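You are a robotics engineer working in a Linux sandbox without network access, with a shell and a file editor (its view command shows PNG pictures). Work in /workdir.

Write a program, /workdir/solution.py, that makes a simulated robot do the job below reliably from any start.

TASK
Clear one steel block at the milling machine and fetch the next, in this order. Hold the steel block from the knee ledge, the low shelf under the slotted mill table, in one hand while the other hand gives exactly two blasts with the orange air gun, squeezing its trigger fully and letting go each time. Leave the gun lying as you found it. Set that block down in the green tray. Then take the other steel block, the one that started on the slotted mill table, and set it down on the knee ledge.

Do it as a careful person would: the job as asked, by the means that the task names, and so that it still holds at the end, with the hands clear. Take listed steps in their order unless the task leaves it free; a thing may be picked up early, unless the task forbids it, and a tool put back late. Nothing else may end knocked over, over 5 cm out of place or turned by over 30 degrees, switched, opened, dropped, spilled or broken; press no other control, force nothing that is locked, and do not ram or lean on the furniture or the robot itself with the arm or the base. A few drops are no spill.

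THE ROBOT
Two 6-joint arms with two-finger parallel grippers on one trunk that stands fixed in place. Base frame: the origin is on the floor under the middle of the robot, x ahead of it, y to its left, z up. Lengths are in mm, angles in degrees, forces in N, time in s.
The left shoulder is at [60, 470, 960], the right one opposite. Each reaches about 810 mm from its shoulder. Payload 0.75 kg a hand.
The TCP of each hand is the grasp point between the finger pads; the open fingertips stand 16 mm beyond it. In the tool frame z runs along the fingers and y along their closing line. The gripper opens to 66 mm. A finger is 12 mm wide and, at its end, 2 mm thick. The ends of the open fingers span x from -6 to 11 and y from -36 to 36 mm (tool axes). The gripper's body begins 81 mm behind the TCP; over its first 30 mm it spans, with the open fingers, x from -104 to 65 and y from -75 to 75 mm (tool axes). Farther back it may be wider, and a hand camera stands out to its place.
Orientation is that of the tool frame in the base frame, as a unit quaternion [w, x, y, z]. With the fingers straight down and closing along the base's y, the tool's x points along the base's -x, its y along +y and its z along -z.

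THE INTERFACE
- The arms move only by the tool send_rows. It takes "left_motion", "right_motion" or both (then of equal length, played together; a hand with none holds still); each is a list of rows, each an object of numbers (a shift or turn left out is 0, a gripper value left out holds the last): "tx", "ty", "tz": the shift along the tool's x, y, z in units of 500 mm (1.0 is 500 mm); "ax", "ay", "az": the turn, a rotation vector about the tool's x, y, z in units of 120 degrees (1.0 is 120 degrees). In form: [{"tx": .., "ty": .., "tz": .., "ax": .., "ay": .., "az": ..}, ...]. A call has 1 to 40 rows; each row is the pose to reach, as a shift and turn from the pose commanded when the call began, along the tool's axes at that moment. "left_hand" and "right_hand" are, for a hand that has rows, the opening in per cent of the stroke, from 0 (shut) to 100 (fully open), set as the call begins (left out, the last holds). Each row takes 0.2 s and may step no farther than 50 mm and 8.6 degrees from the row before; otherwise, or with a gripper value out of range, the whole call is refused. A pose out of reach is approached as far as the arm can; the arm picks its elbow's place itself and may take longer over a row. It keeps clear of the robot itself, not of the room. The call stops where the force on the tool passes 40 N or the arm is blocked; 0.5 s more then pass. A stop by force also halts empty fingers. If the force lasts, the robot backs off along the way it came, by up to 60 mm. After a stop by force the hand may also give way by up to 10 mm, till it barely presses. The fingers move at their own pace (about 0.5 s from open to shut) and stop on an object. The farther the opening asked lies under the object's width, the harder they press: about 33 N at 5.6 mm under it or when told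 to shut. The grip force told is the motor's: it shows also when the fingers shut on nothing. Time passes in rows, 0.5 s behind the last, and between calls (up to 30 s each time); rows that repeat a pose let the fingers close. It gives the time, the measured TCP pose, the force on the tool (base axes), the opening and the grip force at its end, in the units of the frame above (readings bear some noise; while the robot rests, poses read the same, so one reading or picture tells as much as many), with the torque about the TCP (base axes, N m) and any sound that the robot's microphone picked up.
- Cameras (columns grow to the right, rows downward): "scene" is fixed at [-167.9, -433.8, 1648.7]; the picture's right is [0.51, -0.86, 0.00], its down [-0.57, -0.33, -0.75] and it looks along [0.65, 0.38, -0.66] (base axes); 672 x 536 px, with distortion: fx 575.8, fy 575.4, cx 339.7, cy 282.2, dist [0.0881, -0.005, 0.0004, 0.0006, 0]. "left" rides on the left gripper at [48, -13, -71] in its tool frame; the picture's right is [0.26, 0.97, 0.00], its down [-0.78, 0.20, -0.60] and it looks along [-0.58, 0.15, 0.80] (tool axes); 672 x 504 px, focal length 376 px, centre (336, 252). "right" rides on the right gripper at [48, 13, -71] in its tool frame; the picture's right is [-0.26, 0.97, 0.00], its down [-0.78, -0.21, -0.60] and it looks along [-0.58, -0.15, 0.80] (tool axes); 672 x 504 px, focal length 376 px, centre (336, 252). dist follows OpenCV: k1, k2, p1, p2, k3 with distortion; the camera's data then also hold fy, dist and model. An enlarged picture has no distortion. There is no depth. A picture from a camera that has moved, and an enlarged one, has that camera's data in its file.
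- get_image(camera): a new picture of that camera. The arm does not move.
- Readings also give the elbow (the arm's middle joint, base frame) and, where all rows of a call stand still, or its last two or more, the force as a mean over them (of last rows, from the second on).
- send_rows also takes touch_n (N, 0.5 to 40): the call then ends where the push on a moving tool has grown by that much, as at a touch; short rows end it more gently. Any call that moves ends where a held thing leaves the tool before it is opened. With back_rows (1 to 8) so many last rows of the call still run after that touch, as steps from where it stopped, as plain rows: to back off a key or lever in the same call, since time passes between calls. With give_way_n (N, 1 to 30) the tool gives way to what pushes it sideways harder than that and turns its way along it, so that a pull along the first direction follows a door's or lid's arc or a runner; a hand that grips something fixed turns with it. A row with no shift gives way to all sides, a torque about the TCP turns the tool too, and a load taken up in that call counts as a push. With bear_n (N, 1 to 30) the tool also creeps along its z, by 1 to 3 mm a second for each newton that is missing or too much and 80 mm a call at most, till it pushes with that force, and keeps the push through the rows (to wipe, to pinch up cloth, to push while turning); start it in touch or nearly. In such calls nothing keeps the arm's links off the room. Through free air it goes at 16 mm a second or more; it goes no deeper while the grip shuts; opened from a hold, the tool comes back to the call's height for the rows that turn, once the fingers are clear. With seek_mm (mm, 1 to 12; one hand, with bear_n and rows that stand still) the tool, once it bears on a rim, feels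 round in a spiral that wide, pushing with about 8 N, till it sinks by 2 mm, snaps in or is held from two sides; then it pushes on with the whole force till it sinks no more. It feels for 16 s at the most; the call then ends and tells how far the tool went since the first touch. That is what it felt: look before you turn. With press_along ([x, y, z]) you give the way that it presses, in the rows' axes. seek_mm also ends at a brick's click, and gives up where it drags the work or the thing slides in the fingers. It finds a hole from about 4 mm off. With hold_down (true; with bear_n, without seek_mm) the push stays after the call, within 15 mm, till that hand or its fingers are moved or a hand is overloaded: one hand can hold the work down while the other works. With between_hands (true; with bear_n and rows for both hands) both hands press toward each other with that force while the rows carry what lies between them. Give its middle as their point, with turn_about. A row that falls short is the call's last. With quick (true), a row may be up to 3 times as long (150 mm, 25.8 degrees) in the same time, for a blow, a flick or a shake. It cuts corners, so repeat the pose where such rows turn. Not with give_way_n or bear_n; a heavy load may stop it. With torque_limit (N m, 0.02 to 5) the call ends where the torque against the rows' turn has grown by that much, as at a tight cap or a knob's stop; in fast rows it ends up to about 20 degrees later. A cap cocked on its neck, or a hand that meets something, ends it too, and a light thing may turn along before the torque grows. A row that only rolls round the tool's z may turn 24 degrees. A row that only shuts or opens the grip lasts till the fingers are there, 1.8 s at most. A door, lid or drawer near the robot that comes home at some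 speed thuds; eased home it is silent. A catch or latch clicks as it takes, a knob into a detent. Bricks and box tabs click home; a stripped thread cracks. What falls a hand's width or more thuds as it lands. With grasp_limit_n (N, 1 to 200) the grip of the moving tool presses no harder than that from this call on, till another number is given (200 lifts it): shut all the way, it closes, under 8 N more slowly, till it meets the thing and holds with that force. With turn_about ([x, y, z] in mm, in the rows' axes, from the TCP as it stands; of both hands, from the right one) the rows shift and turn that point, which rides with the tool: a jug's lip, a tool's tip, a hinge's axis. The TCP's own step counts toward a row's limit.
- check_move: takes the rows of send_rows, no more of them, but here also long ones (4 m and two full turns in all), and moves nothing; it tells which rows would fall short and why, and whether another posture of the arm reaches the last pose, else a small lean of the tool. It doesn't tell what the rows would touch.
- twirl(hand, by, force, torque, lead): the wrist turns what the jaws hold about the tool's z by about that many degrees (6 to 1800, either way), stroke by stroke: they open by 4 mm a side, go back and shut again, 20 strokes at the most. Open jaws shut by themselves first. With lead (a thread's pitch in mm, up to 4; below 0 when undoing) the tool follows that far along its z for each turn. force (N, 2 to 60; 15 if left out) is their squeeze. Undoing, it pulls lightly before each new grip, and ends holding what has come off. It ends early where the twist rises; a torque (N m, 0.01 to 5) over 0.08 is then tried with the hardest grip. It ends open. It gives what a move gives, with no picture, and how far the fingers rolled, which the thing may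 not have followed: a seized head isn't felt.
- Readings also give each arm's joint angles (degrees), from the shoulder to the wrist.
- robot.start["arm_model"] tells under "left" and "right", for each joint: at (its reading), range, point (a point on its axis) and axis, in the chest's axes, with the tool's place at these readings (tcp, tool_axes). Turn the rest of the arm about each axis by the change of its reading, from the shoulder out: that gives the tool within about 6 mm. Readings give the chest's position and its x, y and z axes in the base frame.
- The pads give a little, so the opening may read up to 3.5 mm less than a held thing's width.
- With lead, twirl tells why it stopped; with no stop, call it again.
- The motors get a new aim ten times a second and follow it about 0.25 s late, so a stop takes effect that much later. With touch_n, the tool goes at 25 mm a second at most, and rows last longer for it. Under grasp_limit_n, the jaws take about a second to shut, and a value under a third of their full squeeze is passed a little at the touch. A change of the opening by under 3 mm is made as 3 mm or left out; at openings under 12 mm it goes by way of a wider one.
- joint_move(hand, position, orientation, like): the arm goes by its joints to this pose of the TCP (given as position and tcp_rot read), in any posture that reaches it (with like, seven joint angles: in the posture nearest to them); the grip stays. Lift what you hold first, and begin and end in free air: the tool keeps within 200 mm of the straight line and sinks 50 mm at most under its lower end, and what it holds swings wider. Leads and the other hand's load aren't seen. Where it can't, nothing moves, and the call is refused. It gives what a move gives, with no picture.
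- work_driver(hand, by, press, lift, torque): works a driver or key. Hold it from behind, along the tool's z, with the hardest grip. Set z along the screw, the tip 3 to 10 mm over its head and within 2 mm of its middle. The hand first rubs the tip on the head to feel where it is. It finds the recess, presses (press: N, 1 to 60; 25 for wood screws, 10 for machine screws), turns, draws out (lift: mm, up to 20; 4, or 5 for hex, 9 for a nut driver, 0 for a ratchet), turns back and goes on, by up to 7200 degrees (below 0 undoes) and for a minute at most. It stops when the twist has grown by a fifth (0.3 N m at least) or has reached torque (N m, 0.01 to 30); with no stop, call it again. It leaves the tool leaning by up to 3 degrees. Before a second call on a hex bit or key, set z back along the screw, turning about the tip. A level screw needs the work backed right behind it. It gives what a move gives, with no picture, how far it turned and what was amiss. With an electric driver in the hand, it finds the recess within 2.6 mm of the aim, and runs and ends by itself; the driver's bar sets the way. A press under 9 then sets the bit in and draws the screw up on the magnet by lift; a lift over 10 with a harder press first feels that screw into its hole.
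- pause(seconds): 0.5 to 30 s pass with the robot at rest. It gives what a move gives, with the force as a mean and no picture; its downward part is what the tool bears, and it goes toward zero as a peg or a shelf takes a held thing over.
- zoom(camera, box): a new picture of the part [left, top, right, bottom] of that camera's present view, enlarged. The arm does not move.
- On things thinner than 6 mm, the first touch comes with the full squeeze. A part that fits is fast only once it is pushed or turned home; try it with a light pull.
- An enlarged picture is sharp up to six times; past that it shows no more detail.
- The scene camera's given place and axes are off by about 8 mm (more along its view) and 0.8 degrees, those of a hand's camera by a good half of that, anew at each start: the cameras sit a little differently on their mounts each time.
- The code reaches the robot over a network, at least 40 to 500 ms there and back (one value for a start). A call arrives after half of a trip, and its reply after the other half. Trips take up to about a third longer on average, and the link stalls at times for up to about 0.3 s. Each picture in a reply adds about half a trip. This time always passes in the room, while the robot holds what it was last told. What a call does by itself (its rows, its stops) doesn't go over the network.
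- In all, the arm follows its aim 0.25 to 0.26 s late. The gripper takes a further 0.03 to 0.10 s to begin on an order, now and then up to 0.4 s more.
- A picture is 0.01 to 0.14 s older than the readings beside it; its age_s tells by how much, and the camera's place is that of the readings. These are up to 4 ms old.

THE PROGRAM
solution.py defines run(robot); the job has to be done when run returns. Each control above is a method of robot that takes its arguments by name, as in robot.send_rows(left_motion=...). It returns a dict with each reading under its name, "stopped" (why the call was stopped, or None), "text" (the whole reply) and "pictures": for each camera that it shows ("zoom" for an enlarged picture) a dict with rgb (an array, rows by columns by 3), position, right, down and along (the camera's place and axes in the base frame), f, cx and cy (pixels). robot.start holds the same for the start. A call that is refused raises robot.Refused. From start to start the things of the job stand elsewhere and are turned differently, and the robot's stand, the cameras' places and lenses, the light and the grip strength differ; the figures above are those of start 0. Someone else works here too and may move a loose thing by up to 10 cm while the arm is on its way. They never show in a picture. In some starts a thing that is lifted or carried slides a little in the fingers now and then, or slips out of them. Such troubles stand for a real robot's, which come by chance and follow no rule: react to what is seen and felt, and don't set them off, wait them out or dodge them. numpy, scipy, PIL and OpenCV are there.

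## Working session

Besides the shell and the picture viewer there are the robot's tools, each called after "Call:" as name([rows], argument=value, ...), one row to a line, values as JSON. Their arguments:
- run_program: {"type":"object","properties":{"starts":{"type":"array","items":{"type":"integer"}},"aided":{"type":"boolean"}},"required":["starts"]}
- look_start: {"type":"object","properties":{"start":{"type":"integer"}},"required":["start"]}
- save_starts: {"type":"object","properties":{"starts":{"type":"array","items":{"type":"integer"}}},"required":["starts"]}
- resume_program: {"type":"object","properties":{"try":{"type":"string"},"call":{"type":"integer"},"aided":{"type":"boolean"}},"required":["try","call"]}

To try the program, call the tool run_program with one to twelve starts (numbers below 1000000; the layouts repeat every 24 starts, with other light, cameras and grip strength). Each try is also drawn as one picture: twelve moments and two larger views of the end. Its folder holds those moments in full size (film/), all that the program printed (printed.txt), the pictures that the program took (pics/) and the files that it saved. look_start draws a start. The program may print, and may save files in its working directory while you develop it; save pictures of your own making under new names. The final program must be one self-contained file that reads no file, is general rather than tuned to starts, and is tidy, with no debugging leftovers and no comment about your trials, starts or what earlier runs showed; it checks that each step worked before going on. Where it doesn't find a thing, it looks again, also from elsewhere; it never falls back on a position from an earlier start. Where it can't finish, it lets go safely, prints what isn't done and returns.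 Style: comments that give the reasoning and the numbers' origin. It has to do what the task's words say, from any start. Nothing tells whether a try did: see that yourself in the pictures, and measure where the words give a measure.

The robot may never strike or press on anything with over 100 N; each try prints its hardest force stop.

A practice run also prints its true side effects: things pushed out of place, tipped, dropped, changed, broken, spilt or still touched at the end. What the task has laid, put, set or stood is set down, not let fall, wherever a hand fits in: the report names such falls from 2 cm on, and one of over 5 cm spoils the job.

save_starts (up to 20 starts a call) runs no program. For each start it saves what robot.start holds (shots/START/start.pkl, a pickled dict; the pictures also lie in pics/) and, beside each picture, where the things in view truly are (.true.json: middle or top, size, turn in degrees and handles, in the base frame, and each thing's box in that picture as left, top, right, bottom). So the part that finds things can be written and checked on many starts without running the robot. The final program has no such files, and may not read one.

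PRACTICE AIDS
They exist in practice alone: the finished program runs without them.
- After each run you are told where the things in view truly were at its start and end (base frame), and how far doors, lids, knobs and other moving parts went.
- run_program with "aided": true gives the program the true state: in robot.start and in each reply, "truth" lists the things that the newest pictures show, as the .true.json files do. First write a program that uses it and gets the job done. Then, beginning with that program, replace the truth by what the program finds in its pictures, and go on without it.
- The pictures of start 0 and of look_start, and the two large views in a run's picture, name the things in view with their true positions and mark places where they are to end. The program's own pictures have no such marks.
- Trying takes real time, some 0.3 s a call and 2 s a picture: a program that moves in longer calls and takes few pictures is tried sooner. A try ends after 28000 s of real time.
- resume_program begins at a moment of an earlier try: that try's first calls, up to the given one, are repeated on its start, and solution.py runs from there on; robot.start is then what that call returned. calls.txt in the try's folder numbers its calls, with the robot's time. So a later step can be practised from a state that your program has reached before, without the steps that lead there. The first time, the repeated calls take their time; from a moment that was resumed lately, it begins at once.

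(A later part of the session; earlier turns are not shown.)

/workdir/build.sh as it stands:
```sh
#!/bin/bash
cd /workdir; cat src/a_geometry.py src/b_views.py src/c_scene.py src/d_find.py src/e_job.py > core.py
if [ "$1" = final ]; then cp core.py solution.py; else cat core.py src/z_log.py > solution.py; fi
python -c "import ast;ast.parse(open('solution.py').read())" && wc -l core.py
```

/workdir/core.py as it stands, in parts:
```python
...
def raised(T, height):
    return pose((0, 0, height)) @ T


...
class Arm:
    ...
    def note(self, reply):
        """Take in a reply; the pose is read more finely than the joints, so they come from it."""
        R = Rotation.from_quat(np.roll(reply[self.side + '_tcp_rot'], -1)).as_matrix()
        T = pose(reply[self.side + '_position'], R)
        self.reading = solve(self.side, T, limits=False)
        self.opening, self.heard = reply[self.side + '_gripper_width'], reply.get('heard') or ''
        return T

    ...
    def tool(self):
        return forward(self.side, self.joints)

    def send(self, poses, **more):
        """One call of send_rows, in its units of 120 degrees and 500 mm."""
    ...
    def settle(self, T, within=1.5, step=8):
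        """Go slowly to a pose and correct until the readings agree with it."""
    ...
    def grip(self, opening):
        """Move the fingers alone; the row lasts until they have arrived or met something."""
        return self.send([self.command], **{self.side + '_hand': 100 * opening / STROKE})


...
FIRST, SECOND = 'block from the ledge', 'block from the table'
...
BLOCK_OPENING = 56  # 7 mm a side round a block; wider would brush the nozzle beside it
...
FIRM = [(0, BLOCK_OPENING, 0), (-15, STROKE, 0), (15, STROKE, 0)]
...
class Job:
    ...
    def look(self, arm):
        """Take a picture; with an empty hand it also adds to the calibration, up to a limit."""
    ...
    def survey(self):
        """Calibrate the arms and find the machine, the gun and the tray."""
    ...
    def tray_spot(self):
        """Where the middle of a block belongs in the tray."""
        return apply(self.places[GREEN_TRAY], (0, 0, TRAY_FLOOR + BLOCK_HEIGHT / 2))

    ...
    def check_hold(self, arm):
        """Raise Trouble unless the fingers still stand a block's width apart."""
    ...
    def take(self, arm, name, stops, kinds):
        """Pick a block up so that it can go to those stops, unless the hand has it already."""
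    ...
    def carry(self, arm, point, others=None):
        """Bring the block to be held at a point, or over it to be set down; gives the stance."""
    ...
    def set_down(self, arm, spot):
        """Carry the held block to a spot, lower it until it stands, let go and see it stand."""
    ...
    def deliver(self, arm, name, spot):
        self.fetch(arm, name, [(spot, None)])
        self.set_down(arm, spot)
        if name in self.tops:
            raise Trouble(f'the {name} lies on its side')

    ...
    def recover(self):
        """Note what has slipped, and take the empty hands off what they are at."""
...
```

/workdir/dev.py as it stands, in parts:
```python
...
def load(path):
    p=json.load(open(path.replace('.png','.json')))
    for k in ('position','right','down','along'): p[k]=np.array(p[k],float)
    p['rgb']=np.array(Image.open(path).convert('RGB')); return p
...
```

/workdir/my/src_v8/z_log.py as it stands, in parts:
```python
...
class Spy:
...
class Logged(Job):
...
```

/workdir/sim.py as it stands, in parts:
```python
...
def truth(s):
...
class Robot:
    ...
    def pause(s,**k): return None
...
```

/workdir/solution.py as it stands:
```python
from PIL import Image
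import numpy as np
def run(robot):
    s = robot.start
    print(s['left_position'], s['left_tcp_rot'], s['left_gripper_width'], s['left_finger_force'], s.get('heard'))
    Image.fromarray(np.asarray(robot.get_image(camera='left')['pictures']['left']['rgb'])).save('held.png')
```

Call:
resume_program(try="033_start431", call=45)

```text
start 431: the program ran to its end; ended at 158 s after 1 calls; force stops 0; side effects: block knee is still touched; picture: runs/034_start431/film.png
truly, at the start (base frame, mm): half-chamfered steel block middle [423.0, 73.0, 746.0], turned 36.0 degrees; orange air gun trigger middle [417.0, -134.0, 738.0], turned to -0.0 degrees (shut 0.0, open 14.0); green tray top [560.0, 205.0, 942.0], turned -91.0 degrees; raw steel block middle [558.0, -409.0, 958.0], turned -9.0 degrees; mill knee ledge top [400.0, -75.0, 728.0], turned -90.0 degrees; quill lock lever middle [593.0, -198.0, 1332.0], turned to 0.0 degrees (shut 0.0, open 80.0); spindle middle [625.0, -70.0, 1168.0], turned to 0.0 degrees (shut 0.0, open 360.0); quill middle [625.0, -70.0, 1292.0], slid to -0.0 (shut 0.0, open 60.0); left table handwheel middle [558.0, 485.0, 873.0], turned to 0.0 degrees (shut 0.0, open 360.0); saddle lock lever middle [463.0, -272.0, 805.0], turned to 0.0 degrees (shut 0.0, open 70.0); mill table middle [599.0, -46.0, 911.0], slid to 0.0 (shut -60.0, open 60.0); green tray middle [560.0, 205.0, 954.0], turned -90.0 degrees; air blow gun middle [402.0, -101.0, 739.0], turned -94.0 degrees; flat file middle [631.0, -476.0, 947.0], turned -94.0 degrees
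truly, at the end (base frame, mm): half-chamfered steel block middle [422.0, 73.0, 746.0], turned 49.0 degrees; orange air gun trigger middle [417.0, -134.0, 738.0], turned to -0.0 degrees (shut 0.0, open 14.0); green tray top [560.0, 205.0, 942.0], turned -91.0 degrees; raw steel block middle [558.0, -409.0, 958.0], turned -9.0 degrees; mill knee ledge top [400.0, -75.0, 728.0], turned -90.0 degrees; cross feed handwheel middle [306.0, -73.0, 645.0], turned to 0.0 degrees (shut 0.0, open 360.0); air blow gun middle [402.0, -101.0, 739.0], turned -94.0 degrees; saddle middle [615.0, -75.0, 806.0], slid to 0.0 (shut -20.0, open 40.0); mill table middle [599.0, -46.0, 911.0], slid to 0.0 (shut -60.0, open 60.0); green tray middle [560.0, 205.0, 954.0], turned -90.0 degrees; flat file middle [631.0, -476.0, 947.0], turned -94.0 degrees; saddle lock lever middle [463.0, -272.0, 805.0], turned to 0.0 degrees (shut 0.0, open 70.0); right table handwheel middle [578.0, -586.0, 858.0], turned to 0.0 degrees (shut 0.0, open 360.0); quill lock lever middle [593.0, -198.0, 1332.0], turned to 0.0 degrees (shut 0.0, open 80.0)
truly, parts that move: orange air gun trigger turns from 0 (shut) to 14 (open) degrees: -0 at the start, -0 to -0 on the way, -0 at the end; quill lock lever turns from 0 (shut) to 80 (open) degrees: 0 at the start, 0 to 0 on the way, 0 at the end; spindle turns from 0 (shut) to 360 (open) degrees: 0 at the start, 0 to 0 on the way, 0 at the end; quill slides from 0 (shut) to 60 (open) mm: -0 at the start, -0 to -0 on the way, -0 at the end; left table handwheel turns from 0 (shut) to 360 (open) degrees: 0 at the start, 0 to 0 on the way, 0 at the end; saddle lock lever turns from 0 (shut) to 70 (open) degrees: 0 at the start, 0 to 0 on the way, 0 at the end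; mill table slides from -60 (shut) to 60 (open) mm: 0 at the start, 0 to 0 on the way, 0 at the end; right table handwheel turns from 0 (shut) to 360 (open) degrees: 0 at the start, 0 to 0 on the way, 0 at the end
[424.2, 76.4, 755.5] [0.136, 0.854, -0.289, 0.41] 42.0 32.7 None
```

Call:
resume_program(try="033_start431", call=72)

```text
start 431: the program ran to its end; ended at 225 s after 1 calls; force stops 0; side effects: block knee is still touched; picture: runs/035_start431/film.png
truly, at the start (base frame, mm): half-chamfered steel block middle [423.0, 73.0, 746.0], turned 36.0 degrees; orange air gun trigger middle [417.0, -134.0, 738.0], turned to -0.0 degrees (shut 0.0, open 14.0); green tray top [560.0, 205.0, 942.0], turned -91.0 degrees; raw steel block middle [558.0, -409.0, 958.0], turned -9.0 degrees; mill knee ledge top [400.0, -75.0, 728.0], turned -90.0 degrees; quill lock lever middle [593.0, -198.0, 1332.0], turned to 0.0 degrees (shut 0.0, open 80.0); spindle middle [625.0, -70.0, 1168.0], turned to 0.0 degrees (shut 0.0, open 360.0); quill middle [625.0, -70.0, 1292.0], slid to -0.0 (shut 0.0, open 60.0); left table handwheel middle [558.0, 485.0, 873.0], turned to 0.0 degrees (shut 0.0, open 360.0); saddle lock lever middle [463.0, -272.0, 805.0], turned to 0.0 degrees (shut 0.0, open 70.0); mill table middle [599.0, -46.0, 911.0], slid to 0.0 (shut -60.0, open 60.0); green tray middle [560.0, 205.0, 954.0], turned -90.0 degrees; air blow gun middle [402.0, -101.0, 739.0], turned -94.0 degrees; flat file middle [631.0, -476.0, 947.0], turned -94.0 degrees
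truly, at the end (base frame, mm): half-chamfered steel block middle [396.0, 60.0, 766.0], turned 69.0 degrees; orange air gun trigger middle [413.0, -139.0, 738.0], turned to -0.0 degrees (shut 0.0, open 14.0); green tray top [560.0, 205.0, 942.0], turned -91.0 degrees; raw steel block middle [558.0, -409.0, 958.0], turned -9.0 degrees; mill knee ledge top [400.0, -75.0, 728.0], turned -90.0 degrees; cross feed handwheel middle [306.0, -73.0, 645.0], turned to 0.0 degrees (shut 0.0, open 360.0); air blow gun middle [399.0, -106.0, 739.0], turned -94.0 degrees; saddle middle [615.0, -75.0, 806.0], slid to 0.0 (shut -20.0, open 40.0); mill table middle [599.0, -46.0, 911.0], slid to 0.0 (shut -60.0, open 60.0); green tray middle [560.0, 205.0, 954.0], turned -90.0 degrees; flat file middle [631.0, -476.0, 947.0], turned -94.0 degrees; saddle lock lever middle [463.0, -272.0, 805.0], turned to 0.0 degrees (shut 0.0, open 70.0); right table handwheel middle [578.0, -586.0, 858.0], turned to 0.0 degrees (shut 0.0, open 360.0); quill lock lever middle [593.0, -198.0, 1332.0], turned to 0.0 degrees (shut 0.0, open 80.0)
truly, parts that move: orange air gun trigger turns from 0 (shut) to 14 (open) degrees: -0 at the start, -0 to 14 on the way, -0 at the end; quill lock lever turns from 0 (shut) to 80 (open) degrees: 0 at the start, 0 to 0 on the way, 0 at the end; spindle turns from 0 (shut) to 360 (open) degrees: 0 at the start, 0 to 0 on the way, 0 at the end; quill slides from 0 (shut) to 60 (open) mm: -0 at the start, -0 to -0 on the way, -0 at the end; left table handwheel turns from 0 (shut) to 360 (open) degrees: 0 at the start, 0 to 0 on the way, 0 at the end; saddle lock lever turns from 0 (shut) to 70 (open) degrees: 0 at the start, 0 to 0 on the way, 0 at the end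; mill table slides from -60 (shut) to 60 (open) mm: 0 at the start, 0 to 0 on the way, 0 at the end; cross feed handwheel turns from 0 (shut) to 360 (open) degrees: 0 at the start, 0 to 0 on the way, 0 at the end
[395.6, 63.8, 775.1] [0.069, 0.89, -0.157, 0.422] 41.7 31.9 None
```

Call:
resume_program(try="033_start431", call=73)

```text
start 431: the program ran to its end; ended at 228 s after 1 calls; force stops 0; side effects: block knee tipped; block knee on the floor; block knee was dropped, not set down; picture: runs/036_start431/film.png
truly, at the start (base frame, mm): half-chamfered steel block middle [423.0, 73.0, 746.0], turned 36.0 degrees; orange air gun trigger middle [417.0, -134.0, 738.0], turned to -0.0 degrees (shut 0.0, open 14.0); green tray top [560.0, 205.0, 942.0], turned -91.0 degrees; raw steel block middle [558.0, -409.0, 958.0], turned -9.0 degrees; mill knee ledge top [400.0, -75.0, 728.0], turned -90.0 degrees; quill lock lever middle [593.0, -198.0, 1332.0], turned to 0.0 degrees (shut 0.0, open 80.0); spindle middle [625.0, -70.0, 1168.0], turned to 0.0 degrees (shut 0.0, open 360.0); quill middle [625.0, -70.0, 1292.0], slid to -0.0 (shut 0.0, open 60.0); left table handwheel middle [558.0, 485.0, 873.0], turned to 0.0 degrees (shut 0.0, open 360.0); saddle lock lever middle [463.0, -272.0, 805.0], turned to 0.0 degrees (shut 0.0, open 70.0); mill table middle [599.0, -46.0, 911.0], slid to 0.0 (shut -60.0, open 60.0); green tray middle [560.0, 205.0, 954.0], turned -90.0 degrees; air blow gun middle [402.0, -101.0, 739.0], turned -94.0 degrees; flat file middle [631.0, -476.0, 947.0], turned -94.0 degrees
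truly, at the end (base frame, mm): half-chamfered steel block middle [266.0, 303.0, 21.0], turned 155.0 degrees; orange air gun trigger middle [415.0, -141.0, 738.0], turned to -0.0 degrees (shut 0.0, open 14.0); green tray top [560.0, 205.0, 942.0], turned -91.0 degrees; raw steel block middle [558.0, -409.0, 958.0], turned -9.0 degrees; mill knee ledge top [400.0, -75.0, 728.0], turned -90.0 degrees; table lock lever middle [470.0, 65.0, 815.0], turned to 0.0 degrees (shut 0.0, open 70.0); green tray middle [560.0, 205.0, 954.0], turned -90.0 degrees; mill table middle [599.0, -46.0, 911.0], slid to 0.0 (shut -60.0, open 60.0); air blow gun middle [404.0, -107.0, 739.0], turned -100.0 degrees; saddle middle [615.0, -75.0, 806.0], slid to -0.0 (shut -20.0, open 40.0); flat file middle [631.0, -476.0, 947.0], turned -94.0 degrees; cross feed handwheel middle [306.0, -73.0, 645.0], turned to -3.1 degrees (shut 0.0, open 360.0); spindle middle [625.0, -70.0, 1168.0], turned to 0.0 degrees (shut 0.0, open 360.0); saddle lock lever middle [463.0, -272.0, 805.0], turned to 0.0 degrees (shut 0.0, open 70.0); right table handwheel middle [578.0, -586.0, 858.0], turned to 0.0 degrees (shut 0.0, open 360.0); quill middle [625.0, -70.0, 1292.0], slid to -0.0 (shut 0.0, open 60.0)
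truly, parts that move: orange air gun trigger turns from 0 (shut) to 14 (open) degrees: -0 at the start, -0 to -0 on the way, -0 at the end; quill lock lever turns from 0 (shut) to 80 (open) degrees: 0 at the start, 0 to 0 on the way, 0 at the end; spindle turns from 0 (shut) to 360 (open) degrees: 0 at the start, 0 to 0 on the way, 0 at the end; quill slides from 0 (shut) to 60 (open) mm: -0 at the start, -0 to -0 on the way, -0 at the end; left table handwheel turns from 0 (shut) to 360 (open) degrees: 0 at the start, 0 to 0 on the way, 0 at the end; saddle lock lever turns from 0 (shut) to 70 (open) degrees: 0 at the start, 0 to 0 on the way, 0 at the end; mill table slides from -60 (shut) to 60 (open) mm: 0 at the start, 0 to 0 on the way, 0 at the end; cross feed handwheel turns from 0 (shut) to 360 (open) degrees: 0 at the start, -3.1 to 0 on the way, -3.1 at the end
[393.1, 62.4, 943.8] [0.074, 0.889, -0.155, 0.425] 0.0 25.5 thud, thud
```

```bash
cd /workdir; cp my/solution_v8.py solution.py; cat my/z_drop2.py; for r in runs/02[2-5]_*; do echo "== $r"; grep -v -E "not seen|no clear|not in the" $r/printed.txt | cut -c1-170 | head -8; done; grep -h -o '"name": "air blow gun".\{0,120\}' -r shots/0/pics/*.true.json | head -1; python - <<'E'
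import json,glob
for f in glob.glob('shots/0/pics/*.true.json'):
    d=json.load(open(f)); L=d if isinstance(d,list) else d.get('things',d)
    for t in L:
        if t['name']=='air blow gun': print(t)
E
```

```text
class Drop(Logged):
    """Test build: opens the hand once on the way of each block, to exercise the recovery."""
    def carry(s,arm,point,others=None):
        name,_=s.held[arm.side]
        if others is None and name in s.todo:
            share=s.todo.pop(name)
            legs,T,_=s.plan_carry(arm,name,arm.load,s.level(arm),s.stances(arm,name,arm.load,point,None),LIFT)
            rows=sum(legs,[]); arm.follow(rows[:max(1,int(share*len(rows)))])
            print('drop',name[-5:],apply(np.linalg.inv(s.machine),(arm.tool@arm.load)[:3,3]).round())
            arm.grip(50); arm.grip(0); raise Stopped('dropped')
        return super().carry(arm,point,others)
def run(robot):
    rng=np.random.default_rng(int(robot.start['pictures']['left']['rgb'].sum()))
    spy=Spy(robot); Logged.spy=spy; j=Drop(spy); j.views=[]; j.cal=[]; j.todo={FIRST:rng.uniform(.15,.9),SECOND:rng.uniform(.3,.9)}
    j.work()
    pickle.dump(dict(views=[{k:x for k,x in v.__dict__.items() if k not in('features','rays','free')} for v in j.views],calls=spy.calls,cal=j.cal,ev=EV,truth0=spy.truth0,machine=j.machine),open('log.pkl','wb'))
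== runs/022_start120
Done.
== runs/022_start306
Not done: setting the block from the table on the ledge
== runs/023_start3
ledge (0, 56, 10) lean 45 w 42.0->42.0 off [ 6. -8.]
ledge (0, 56, 20) lean 39 w 42.0->42.0 off [ 3. -4.]
ledge (-15, 66, 10) lean 45 w 42.4->42.0 off [ 2. -5.]
ledge (-15, 66, 20) w 0.0 the left arm stopped in row 1 (left hand): the held thing left the tool; the commanded pose is now the measured one
ledge (15, 66, 10) lean 45 w 42.2->42.0 off [ 4. -5.]
ledge (15, 66, 20) lean 27 w 41.8->41.8 off [ 3. -5.]
ledge (-25, 66, 0) lean 33 w 41.8->41.8 off [-2. -4.]
ledge (-25, 66, 10) lean 33 w 42.0->42.0 off [ 5. -4.]
== runs/024_start0
drop ledge [  83.  136. 1001.]
dropped
drop table [ 43. 132. 965.]
dropped
Done.
[[80, 87, 746], [81, 88, 746], [216, 279, 962], [41, 129, 746], [41, 128, 746], [46, 136, 746]]
== runs/024_start1
drop ledge [ 44. 135. 827.]
dropped
drop table [ 148.   42. 1014.]
dropped
Not done: setting the block from the table on the ledge
[[45, 134, 746], [44, 133, 746], [215, 275, 962], [191, 103, 961]]
== runs/024_start12
drop ledge [ 42. 138. 885.]
dropped
Not done: setting the block from the ledge in the tray; setting the block from the table on the ledge
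[0, 0, [196, 121, 961], 0, [257, 132, 961], [250, 128, 961]]
== runs/024_start15
drop ledge [ 45. 139. 892.]
dropped
drop table [ 41. 136. 921.]
dropped
Done.
[[45, 138, 746], [45, 138, 746], [216, 279, 962], [41, 136, 746], [41, 136, 746], [46, 141, 746]]
== runs/024_start16
drop ledge [ 124.  139. 1009.]
dropped
drop table [ 143.  -17. 1007.]
dropped
Not done: setting the block from the table on the ledge
[0, 0, [8, 94, 746], [9, 95, 749], [9, 95, 749], [216, 281, 965], [194, 96, 961], 0, 0, 0, 0, 0, 0, 0, 0, 0, 0, 0, 0, 0, 0, 0, 0, 0, 0, 0, 0, 0, 0]
== runs/024_start7
drop ledge [109. 207. 998.]
dropped
Not done: setting the block from the ledge in the tray; setting the block from the table on the ledge
[0, 0, 0, 0, 0, 0, 0, 0, 0, 0, 0, 0, 0, 0, 0, 0, 0, 0, 0, 0, 0, 0, 0, 0, 0, 0, 0, 0, 0, 0]
== runs/025_start1
drop ledge [ 45. 136. 855.]
dropped
the left arm stopped in row 10 (left hand): the force on the tool passed its limit at 40 N (the readings are from after the stop); the commanded pose is now the measured 
the left arm stopped in row 7 (left hand): the force on the tool passed its limit at 40 N (the readings are from after the stop); the commanded pose is now the measured o
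drop table [ 147.   45. 1017.]
dropped
Not done: setting the block from the table on the ledge
== runs/025_start12
drop ledge [ 42. 138. 937.]
dropped
drop table [ 43. 137. 869.]
dropped
Done.
== runs/025_start16
drop ledge [ 45. 136. 846.]
dropped
drop table [  64.   94. 1015.]
dropped
Not done: setting the block from the table on the ledge
"name": "air blow gun", "centre": [402.0, -101.0, 739.0], "size": [256.0, 57.0, 22.0], "yaw": -94.0, "tilt": 0, "foot_top_z": [728.0, 750.0]},
{'name': 'air blow gun', 'centre': [402.0, -101.0, 739.0], 'size': [256.0, 57.0, 22.0], 'yaw': -94.0, 'tilt': 0, 'foot_top_z': [728.0, 750.0], 'box': [283, 388, 405, 445]}
{'name': 'air blow gun', 'centre': [402.0, -101.0, 739.0], 'size': [256.0, 57.0, 22.0], 'yaw': -94.0, 'tilt': 0, 'foot_top_z': [728.0, 750.0], 'box': [341, 60, 565, 140]}
{'name': 'air blow gun', 'centre': [402.0, -101.0, 739.0], 'size': [256.0, 57.0, 22.0], 'yaw': -94.0, 'tilt': 0, 'foot_top_z': [728.0, 750.0]}
```

```bash
cd /workdir; cat > my/z_slide.py <<'E'

class Slide(Logged):
    """Test build: relaxes the grip over the tray and notes how the block lands."""
    def work(s):
        s.survey(); arm=s.left; spot=s.tray_spot()
        s.deliver(arm,FIRST,spot)
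        key='half-chamfered steel block'
        for k in range(15):
            short=(0,4,8)[k%3]
            try:
                s.tops.clear()
                s.take(arm,FIRST,[(spot,None)],[(sk,op,short) for sk,op,_ in FIRM])
                s.tops.clear()
                T=s.carry(arm,spot); arm.settle(raised(T,150),within=3)
                s.look(arm); t0=s.robot.truth[key]
                head=arm.tool[:2,2]/np.linalg.norm(arm.tool[:2,2]); lean=math.degrees(math.acos(-arm.tool[2,2])); F=arm.tool[2,0]>0
                try: arm.send([arm.command]*3,grasp_limit_n=LIMIT,left_hand=0)
                except Stopped: pass
                arm.note(s.robot.pause(seconds=1.0)); w=arm.opening
                try: arm.send([arm.command],grasp_limit_n=200,left_hand=0)
                except Stopped: pass
                if w>30: print('held on'); s.set_down(arm,spot); continue
                try: s.check_hold(arm)
                except Trouble: pass
                arm.grip(BLOCK_OPENING); s.look(arm); t1=s.robot.truth[key]
                d=np.subtract(t1['centre'],t0['centre'])
                print(f"s{short} L{lean:.0f}{'F' if F else 'N'} h{-d[2]:.0f} along {d[:2]@head:.0f} across {d[1]*head[0]-d[0]*head[1]:.0f} tilt {t0.get('tilt')}>{t1.get('tilt')}")
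            except Trouble as e:
                print(str(e)[:50]); s.recover()
                if 'not seen' in str(e) or 'no clear' in str(e): break
LIMIT=1
def run(robot):
    spy=Spy(robot); Logged.spy=spy; j=Slide(spy); j.views=[]; j.cal=[]
    j.work()
E
cat core.py src/z_log.py my/z_slide.py > solution.py
```

```text
(no output)
```

Call:
run_program(starts=[413,419], aided=true)

```text
start 413: the program ran to its end; ended at 1158 s after 387 calls; force stops 2, the hardest at 40 N; side effects: block knee tipped; block knee was dropped, not set down; half-chamfered steel block was let fall 12 cm into its place; picture: runs/037_start413/film.png
truly, at the start (base frame, mm): half-chamfered steel block middle [406.0, 71.0, 746.0], turned -16.0 degrees; orange air gun trigger middle [417.0, -134.0, 738.0], turned to -0.0 degrees (shut 0.0, open 14.0); green tray top [560.0, 206.0, 942.0], turned -91.0 degrees; raw steel block middle [555.0, -390.0, 958.0], turned -178.0 degrees; mill knee ledge top [400.0, -75.0, 728.0], turned -90.0 degrees; left table handwheel middle [558.0, 486.0, 873.0], turned to 0.0 degrees (shut 0.0, open 360.0); mains switch middle [458.0, -125.0, 1422.0], turned to 90.0 degrees (shut 0.0, open 90.0); spindle middle [625.0, -70.0, 1168.0], turned to 0.0 degrees (shut 0.0, open 360.0); quill lock lever middle [593.0, -198.0, 1332.0], turned to 0.0 degrees (shut 0.0, open 80.0); green tray middle [560.0, 206.0, 954.0], turned -90.0 degrees; saddle lock lever middle [463.0, -272.0, 805.0], turned to 0.0 degrees (shut 0.0, open 70.0); quill middle [625.0, -70.0, 1292.0], slid to -0.0 (shut 0.0, open 60.0); mill table middle [599.0, -46.0, 911.0], slid to 0.0 (shut -60.0, open 60.0); air blow gun middle [402.0, -101.0,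 739.0], turned -94.0 degrees; flat file middle [631.0, -476.0, 947.0], turned -94.0 degrees; table lock lever middle [470.0, 65.0, 815.0], turned to 0.0 degrees (shut 0.0, open 70.0)
truly, at the end (base frame, mm): half-chamfered steel block middle [574.0, 201.0, 965.0], turned -13.0 degrees; orange air gun trigger middle [417.0, -134.0, 738.0], turned to -0.0 degrees (shut 0.0, open 14.0); green tray top [565.0, 214.0, 942.0], turned -93.0 degrees; raw steel block middle [555.0, -390.0, 958.0], turned -178.0 degrees; mill knee ledge top [400.0, -75.0, 728.0], turned -90.0 degrees; green tray middle [565.0, 214.0, 954.0], turned -92.0 degrees; spindle middle [625.0, -70.0, 1168.0], turned to 0.0 degrees (shut 0.0, open 360.0); flat file middle [631.0, -476.0, 947.0], turned -94.0 degrees; quill middle [625.0, -70.0, 1292.0], slid to -0.0 (shut 0.0, open 60.0); mill table middle [599.0, -46.0, 911.0], slid to 0.0 (shut -60.0, open 60.0); table lock lever middle [470.0, 65.0, 815.0], turned to 0.1 degrees (shut 0.0, open 70.0); left table handwheel middle [558.0, 486.0, 873.0], turned to 0.0 degrees (shut 0.0, open 360.0); saddle lock lever middle [463.0, -272.0, 805.0], turned to 0.0 degrees (shut 0.0, open 70.0); right table handwheel middle [578.0, -586.0, 858.0], turned to 0.0 degrees (shut 0.0, open 360.0); quill lock lever middle [593.0, -198.0, 1332.0], turned to 0.0 degrees (shut 0.0, open 80.0); saddle middle [615.0, -75.0, 806.0], slid to 0.0 (shut -20.0, open 40.0)
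truly, parts that move: orange air gun trigger turns from 0 (shut) to 14 (open) degrees: -0 at the start, -0 to -0 on the way, -0 at the end; left table handwheel turns from 0 (shut) to 360 (open) degrees: 0 at the start, 0 to 0 on the way, 0 at the end; mains switch turns from 0 (shut) to 90 (open) degrees: 90 at the start, 90 to 90 on the way, 90 at the end; spindle turns from 0 (shut) to 360 (open) degrees: 0 at the start, 0 to 0 on the way, 0 at the end; quill lock lever turns from 0 (shut) to 80 (open) degrees: 0 at the start, 0 to 0 on the way, 0 at the end; saddle lock lever turns from 0 (shut) to 70 (open) degrees: 0 at the start, 0 to 0 on the way, 0 at the end; quill slides from 0 (shut) to 60 (open) mm: -0 at the start, -0 to -0 on the way, -0 at the end; mill table slides from -60 (shut) to 60 (open) mm: 0 at the start, 0 to 0 on the way, 0 at the end
s0 L39F h149 along -78 across 40 tilt 2>180
the left hand stays 12 mm off its aim
the left arm stopped in row 7 (left hand): the hel
the block from the ledge is not in the left hand
s0 L33F h150 along 25 across 2 tilt 180>180
s4 L33F h146 along 106 across 14 tilt 180>90
the left arm stopped in row 6 (left hand): the for
s0 L39N h148 along 8 across -12 tilt 90>0
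s4 L38F h146 along 32 across -33 tilt 2>0
s8 L33F h146 along 18 across 92 tilt 1>0
s0 L21F h141 along 31 across -78 tilt 1>90
s4 L33F h148 along -1 across 104 tilt 90>0
the left arm stopped in row 2 (left hand): the hel
the block from the ledge is not in the left hand
s0 L27F h149 along 12 across -84 tilt 0>90
s4 L39F h143 along 3 across 60 tilt 90>0
s8 L33F h128 along 14 across 7 tilt 1>90

start 419: the program ran to its end; ended at 386 s after 128 calls; force stops 0; side effects: block knee tipped; block knee was dropped, not set down; half-chamfered steel block was let fall 12 cm into its place; picture: runs/037_start419/film.png
truly, at the start (base frame, mm): half-chamfered steel block middle [392.0, 65.0, 746.0], turned -76.0 degrees; orange air gun trigger middle [417.0, -134.0, 738.0], turned to -0.0 degrees (shut 0.0, open 14.0); green tray top [560.0, 206.0, 942.0], turned -91.0 degrees; raw steel block middle [625.0, -391.0, 958.0], turned -173.0 degrees; mill knee ledge top [400.0, -75.0, 728.0], turned -90.0 degrees; left table handwheel middle [558.0, 486.0, 873.0], turned to 0.0 degrees (shut 0.0, open 360.0); quill lock lever middle [593.0, -198.0, 1332.0], turned to 0.0 degrees (shut 0.0, open 80.0); saddle lock lever middle [463.0, -272.0, 805.0], turned to 0.0 degrees (shut 0.0, open 70.0); mains switch middle [458.0, -125.0, 1422.0], turned to 90.0 degrees (shut 0.0, open 90.0); green tray middle [560.0, 206.0, 954.0], turned -90.0 degrees; flat file middle [631.0, -476.0, 947.0], turned -94.0 degrees; spindle middle [625.0, -70.0, 1168.0], turned to 0.0 degrees (shut 0.0, open 360.0); quill middle [625.0, -70.0, 1292.0], slid to -0.0 (shut 0.0, open 60.0); speed dial middle [458.0, -125.0, 1475.0], turned to 0.0 degrees (shut -50.0, open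 50.0); air blow gun middle [402.0, -101.0, 739.0], turned -94.0 degrees; mill table middle [599.0, -46.0, 911.0], slid to 0.0 (shut -60.0, open 60.0)
truly, at the end (base frame, mm): half-chamfered steel block middle [495.0, 306.0, 965.0], turned 157.0 degrees; orange air gun trigger middle [417.0, -134.0, 738.0], turned to -0.0 degrees (shut 0.0, open 14.0); green tray top [560.0, 206.0, 942.0], turned -91.0 degrees; raw steel block middle [625.0, -391.0, 958.0], turned -173.0 degrees; mill knee ledge top [400.0, -75.0, 728.0], turned -90.0 degrees; air blow gun middle [402.0, -101.0, 739.0], turned -94.0 degrees; saddle lock lever middle [463.0, -272.0, 805.0], turned to 0.0 degrees (shut 0.0, open 70.0); table lock lever middle [470.0, 65.0, 815.0], turned to 0.0 degrees (shut 0.0, open 70.0); mill table middle [599.0, -46.0, 911.0], slid to 0.0 (shut -60.0, open 60.0); cross feed handwheel middle [306.0, -73.0, 645.0], turned to 0.0 degrees (shut 0.0, open 360.0); saddle middle [615.0, -75.0, 806.0], slid to 0.0 (shut -20.0, open 40.0); flat file middle [631.0, -476.0, 947.0], turned -94.0 degrees; spindle middle [625.0, -70.0, 1168.0], turned to 0.0 degrees (shut 0.0, open 360.0); green tray middle [560.0, 206.0, 954.0], turned -90.0 degrees; right table handwheel middle [578.0, -586.0, 858.0], turned to 0.0 degrees (shut 0.0, open 360.0); quill lock lever middle [593.0, -198.0, 1332.0], turned to 0.0 degrees (shut 0.0, open 80.0)
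truly, parts that move: orange air gun trigger turns from 0 (shut) to 14 (open) degrees: -0 at the start, -0 to -0 on the way, -0 at the end; left table handwheel turns from 0 (shut) to 360 (open) degrees: 0 at the start, 0 to 0 on the way, 0 at the end; quill lock lever turns from 0 (shut) to 80 (open) degrees: 0 at the start, 0 to 0 on the way, 0 at the end; saddle lock lever turns from 0 (shut) to 70 (open) degrees: 0 at the start, 0 to 0 on the way, 0 at the end; mains switch turns from 0 (shut) to 90 (open) degrees: 90 at the start, 90 to 90 on the way, 90 at the end; spindle turns from 0 (shut) to 360 (open) degrees: 0 at the start, 0 to 0 on the way, 0 at the end; quill slides from 0 (shut) to 60 (open) mm: -0 at the start, -0 to -0 on the way, -0 at the end; speed dial turns from -50 (shut) to 50 (open) degrees: 0 at the start, 0 to 0 on the way, 0 at the end
s0 L33F h150 along 43 across 7 tilt 3>0
s4 L33F h146 along -66 across 99 tilt 4>90
the block from the ledge is not seen
```

```bash
cd /workdir; ./build.sh final; cmp solution.py my/solution_v8.py && cmp solution.py runs/033_start424/solution.py && echo identical
```

```text
1380 core.py
identical
```

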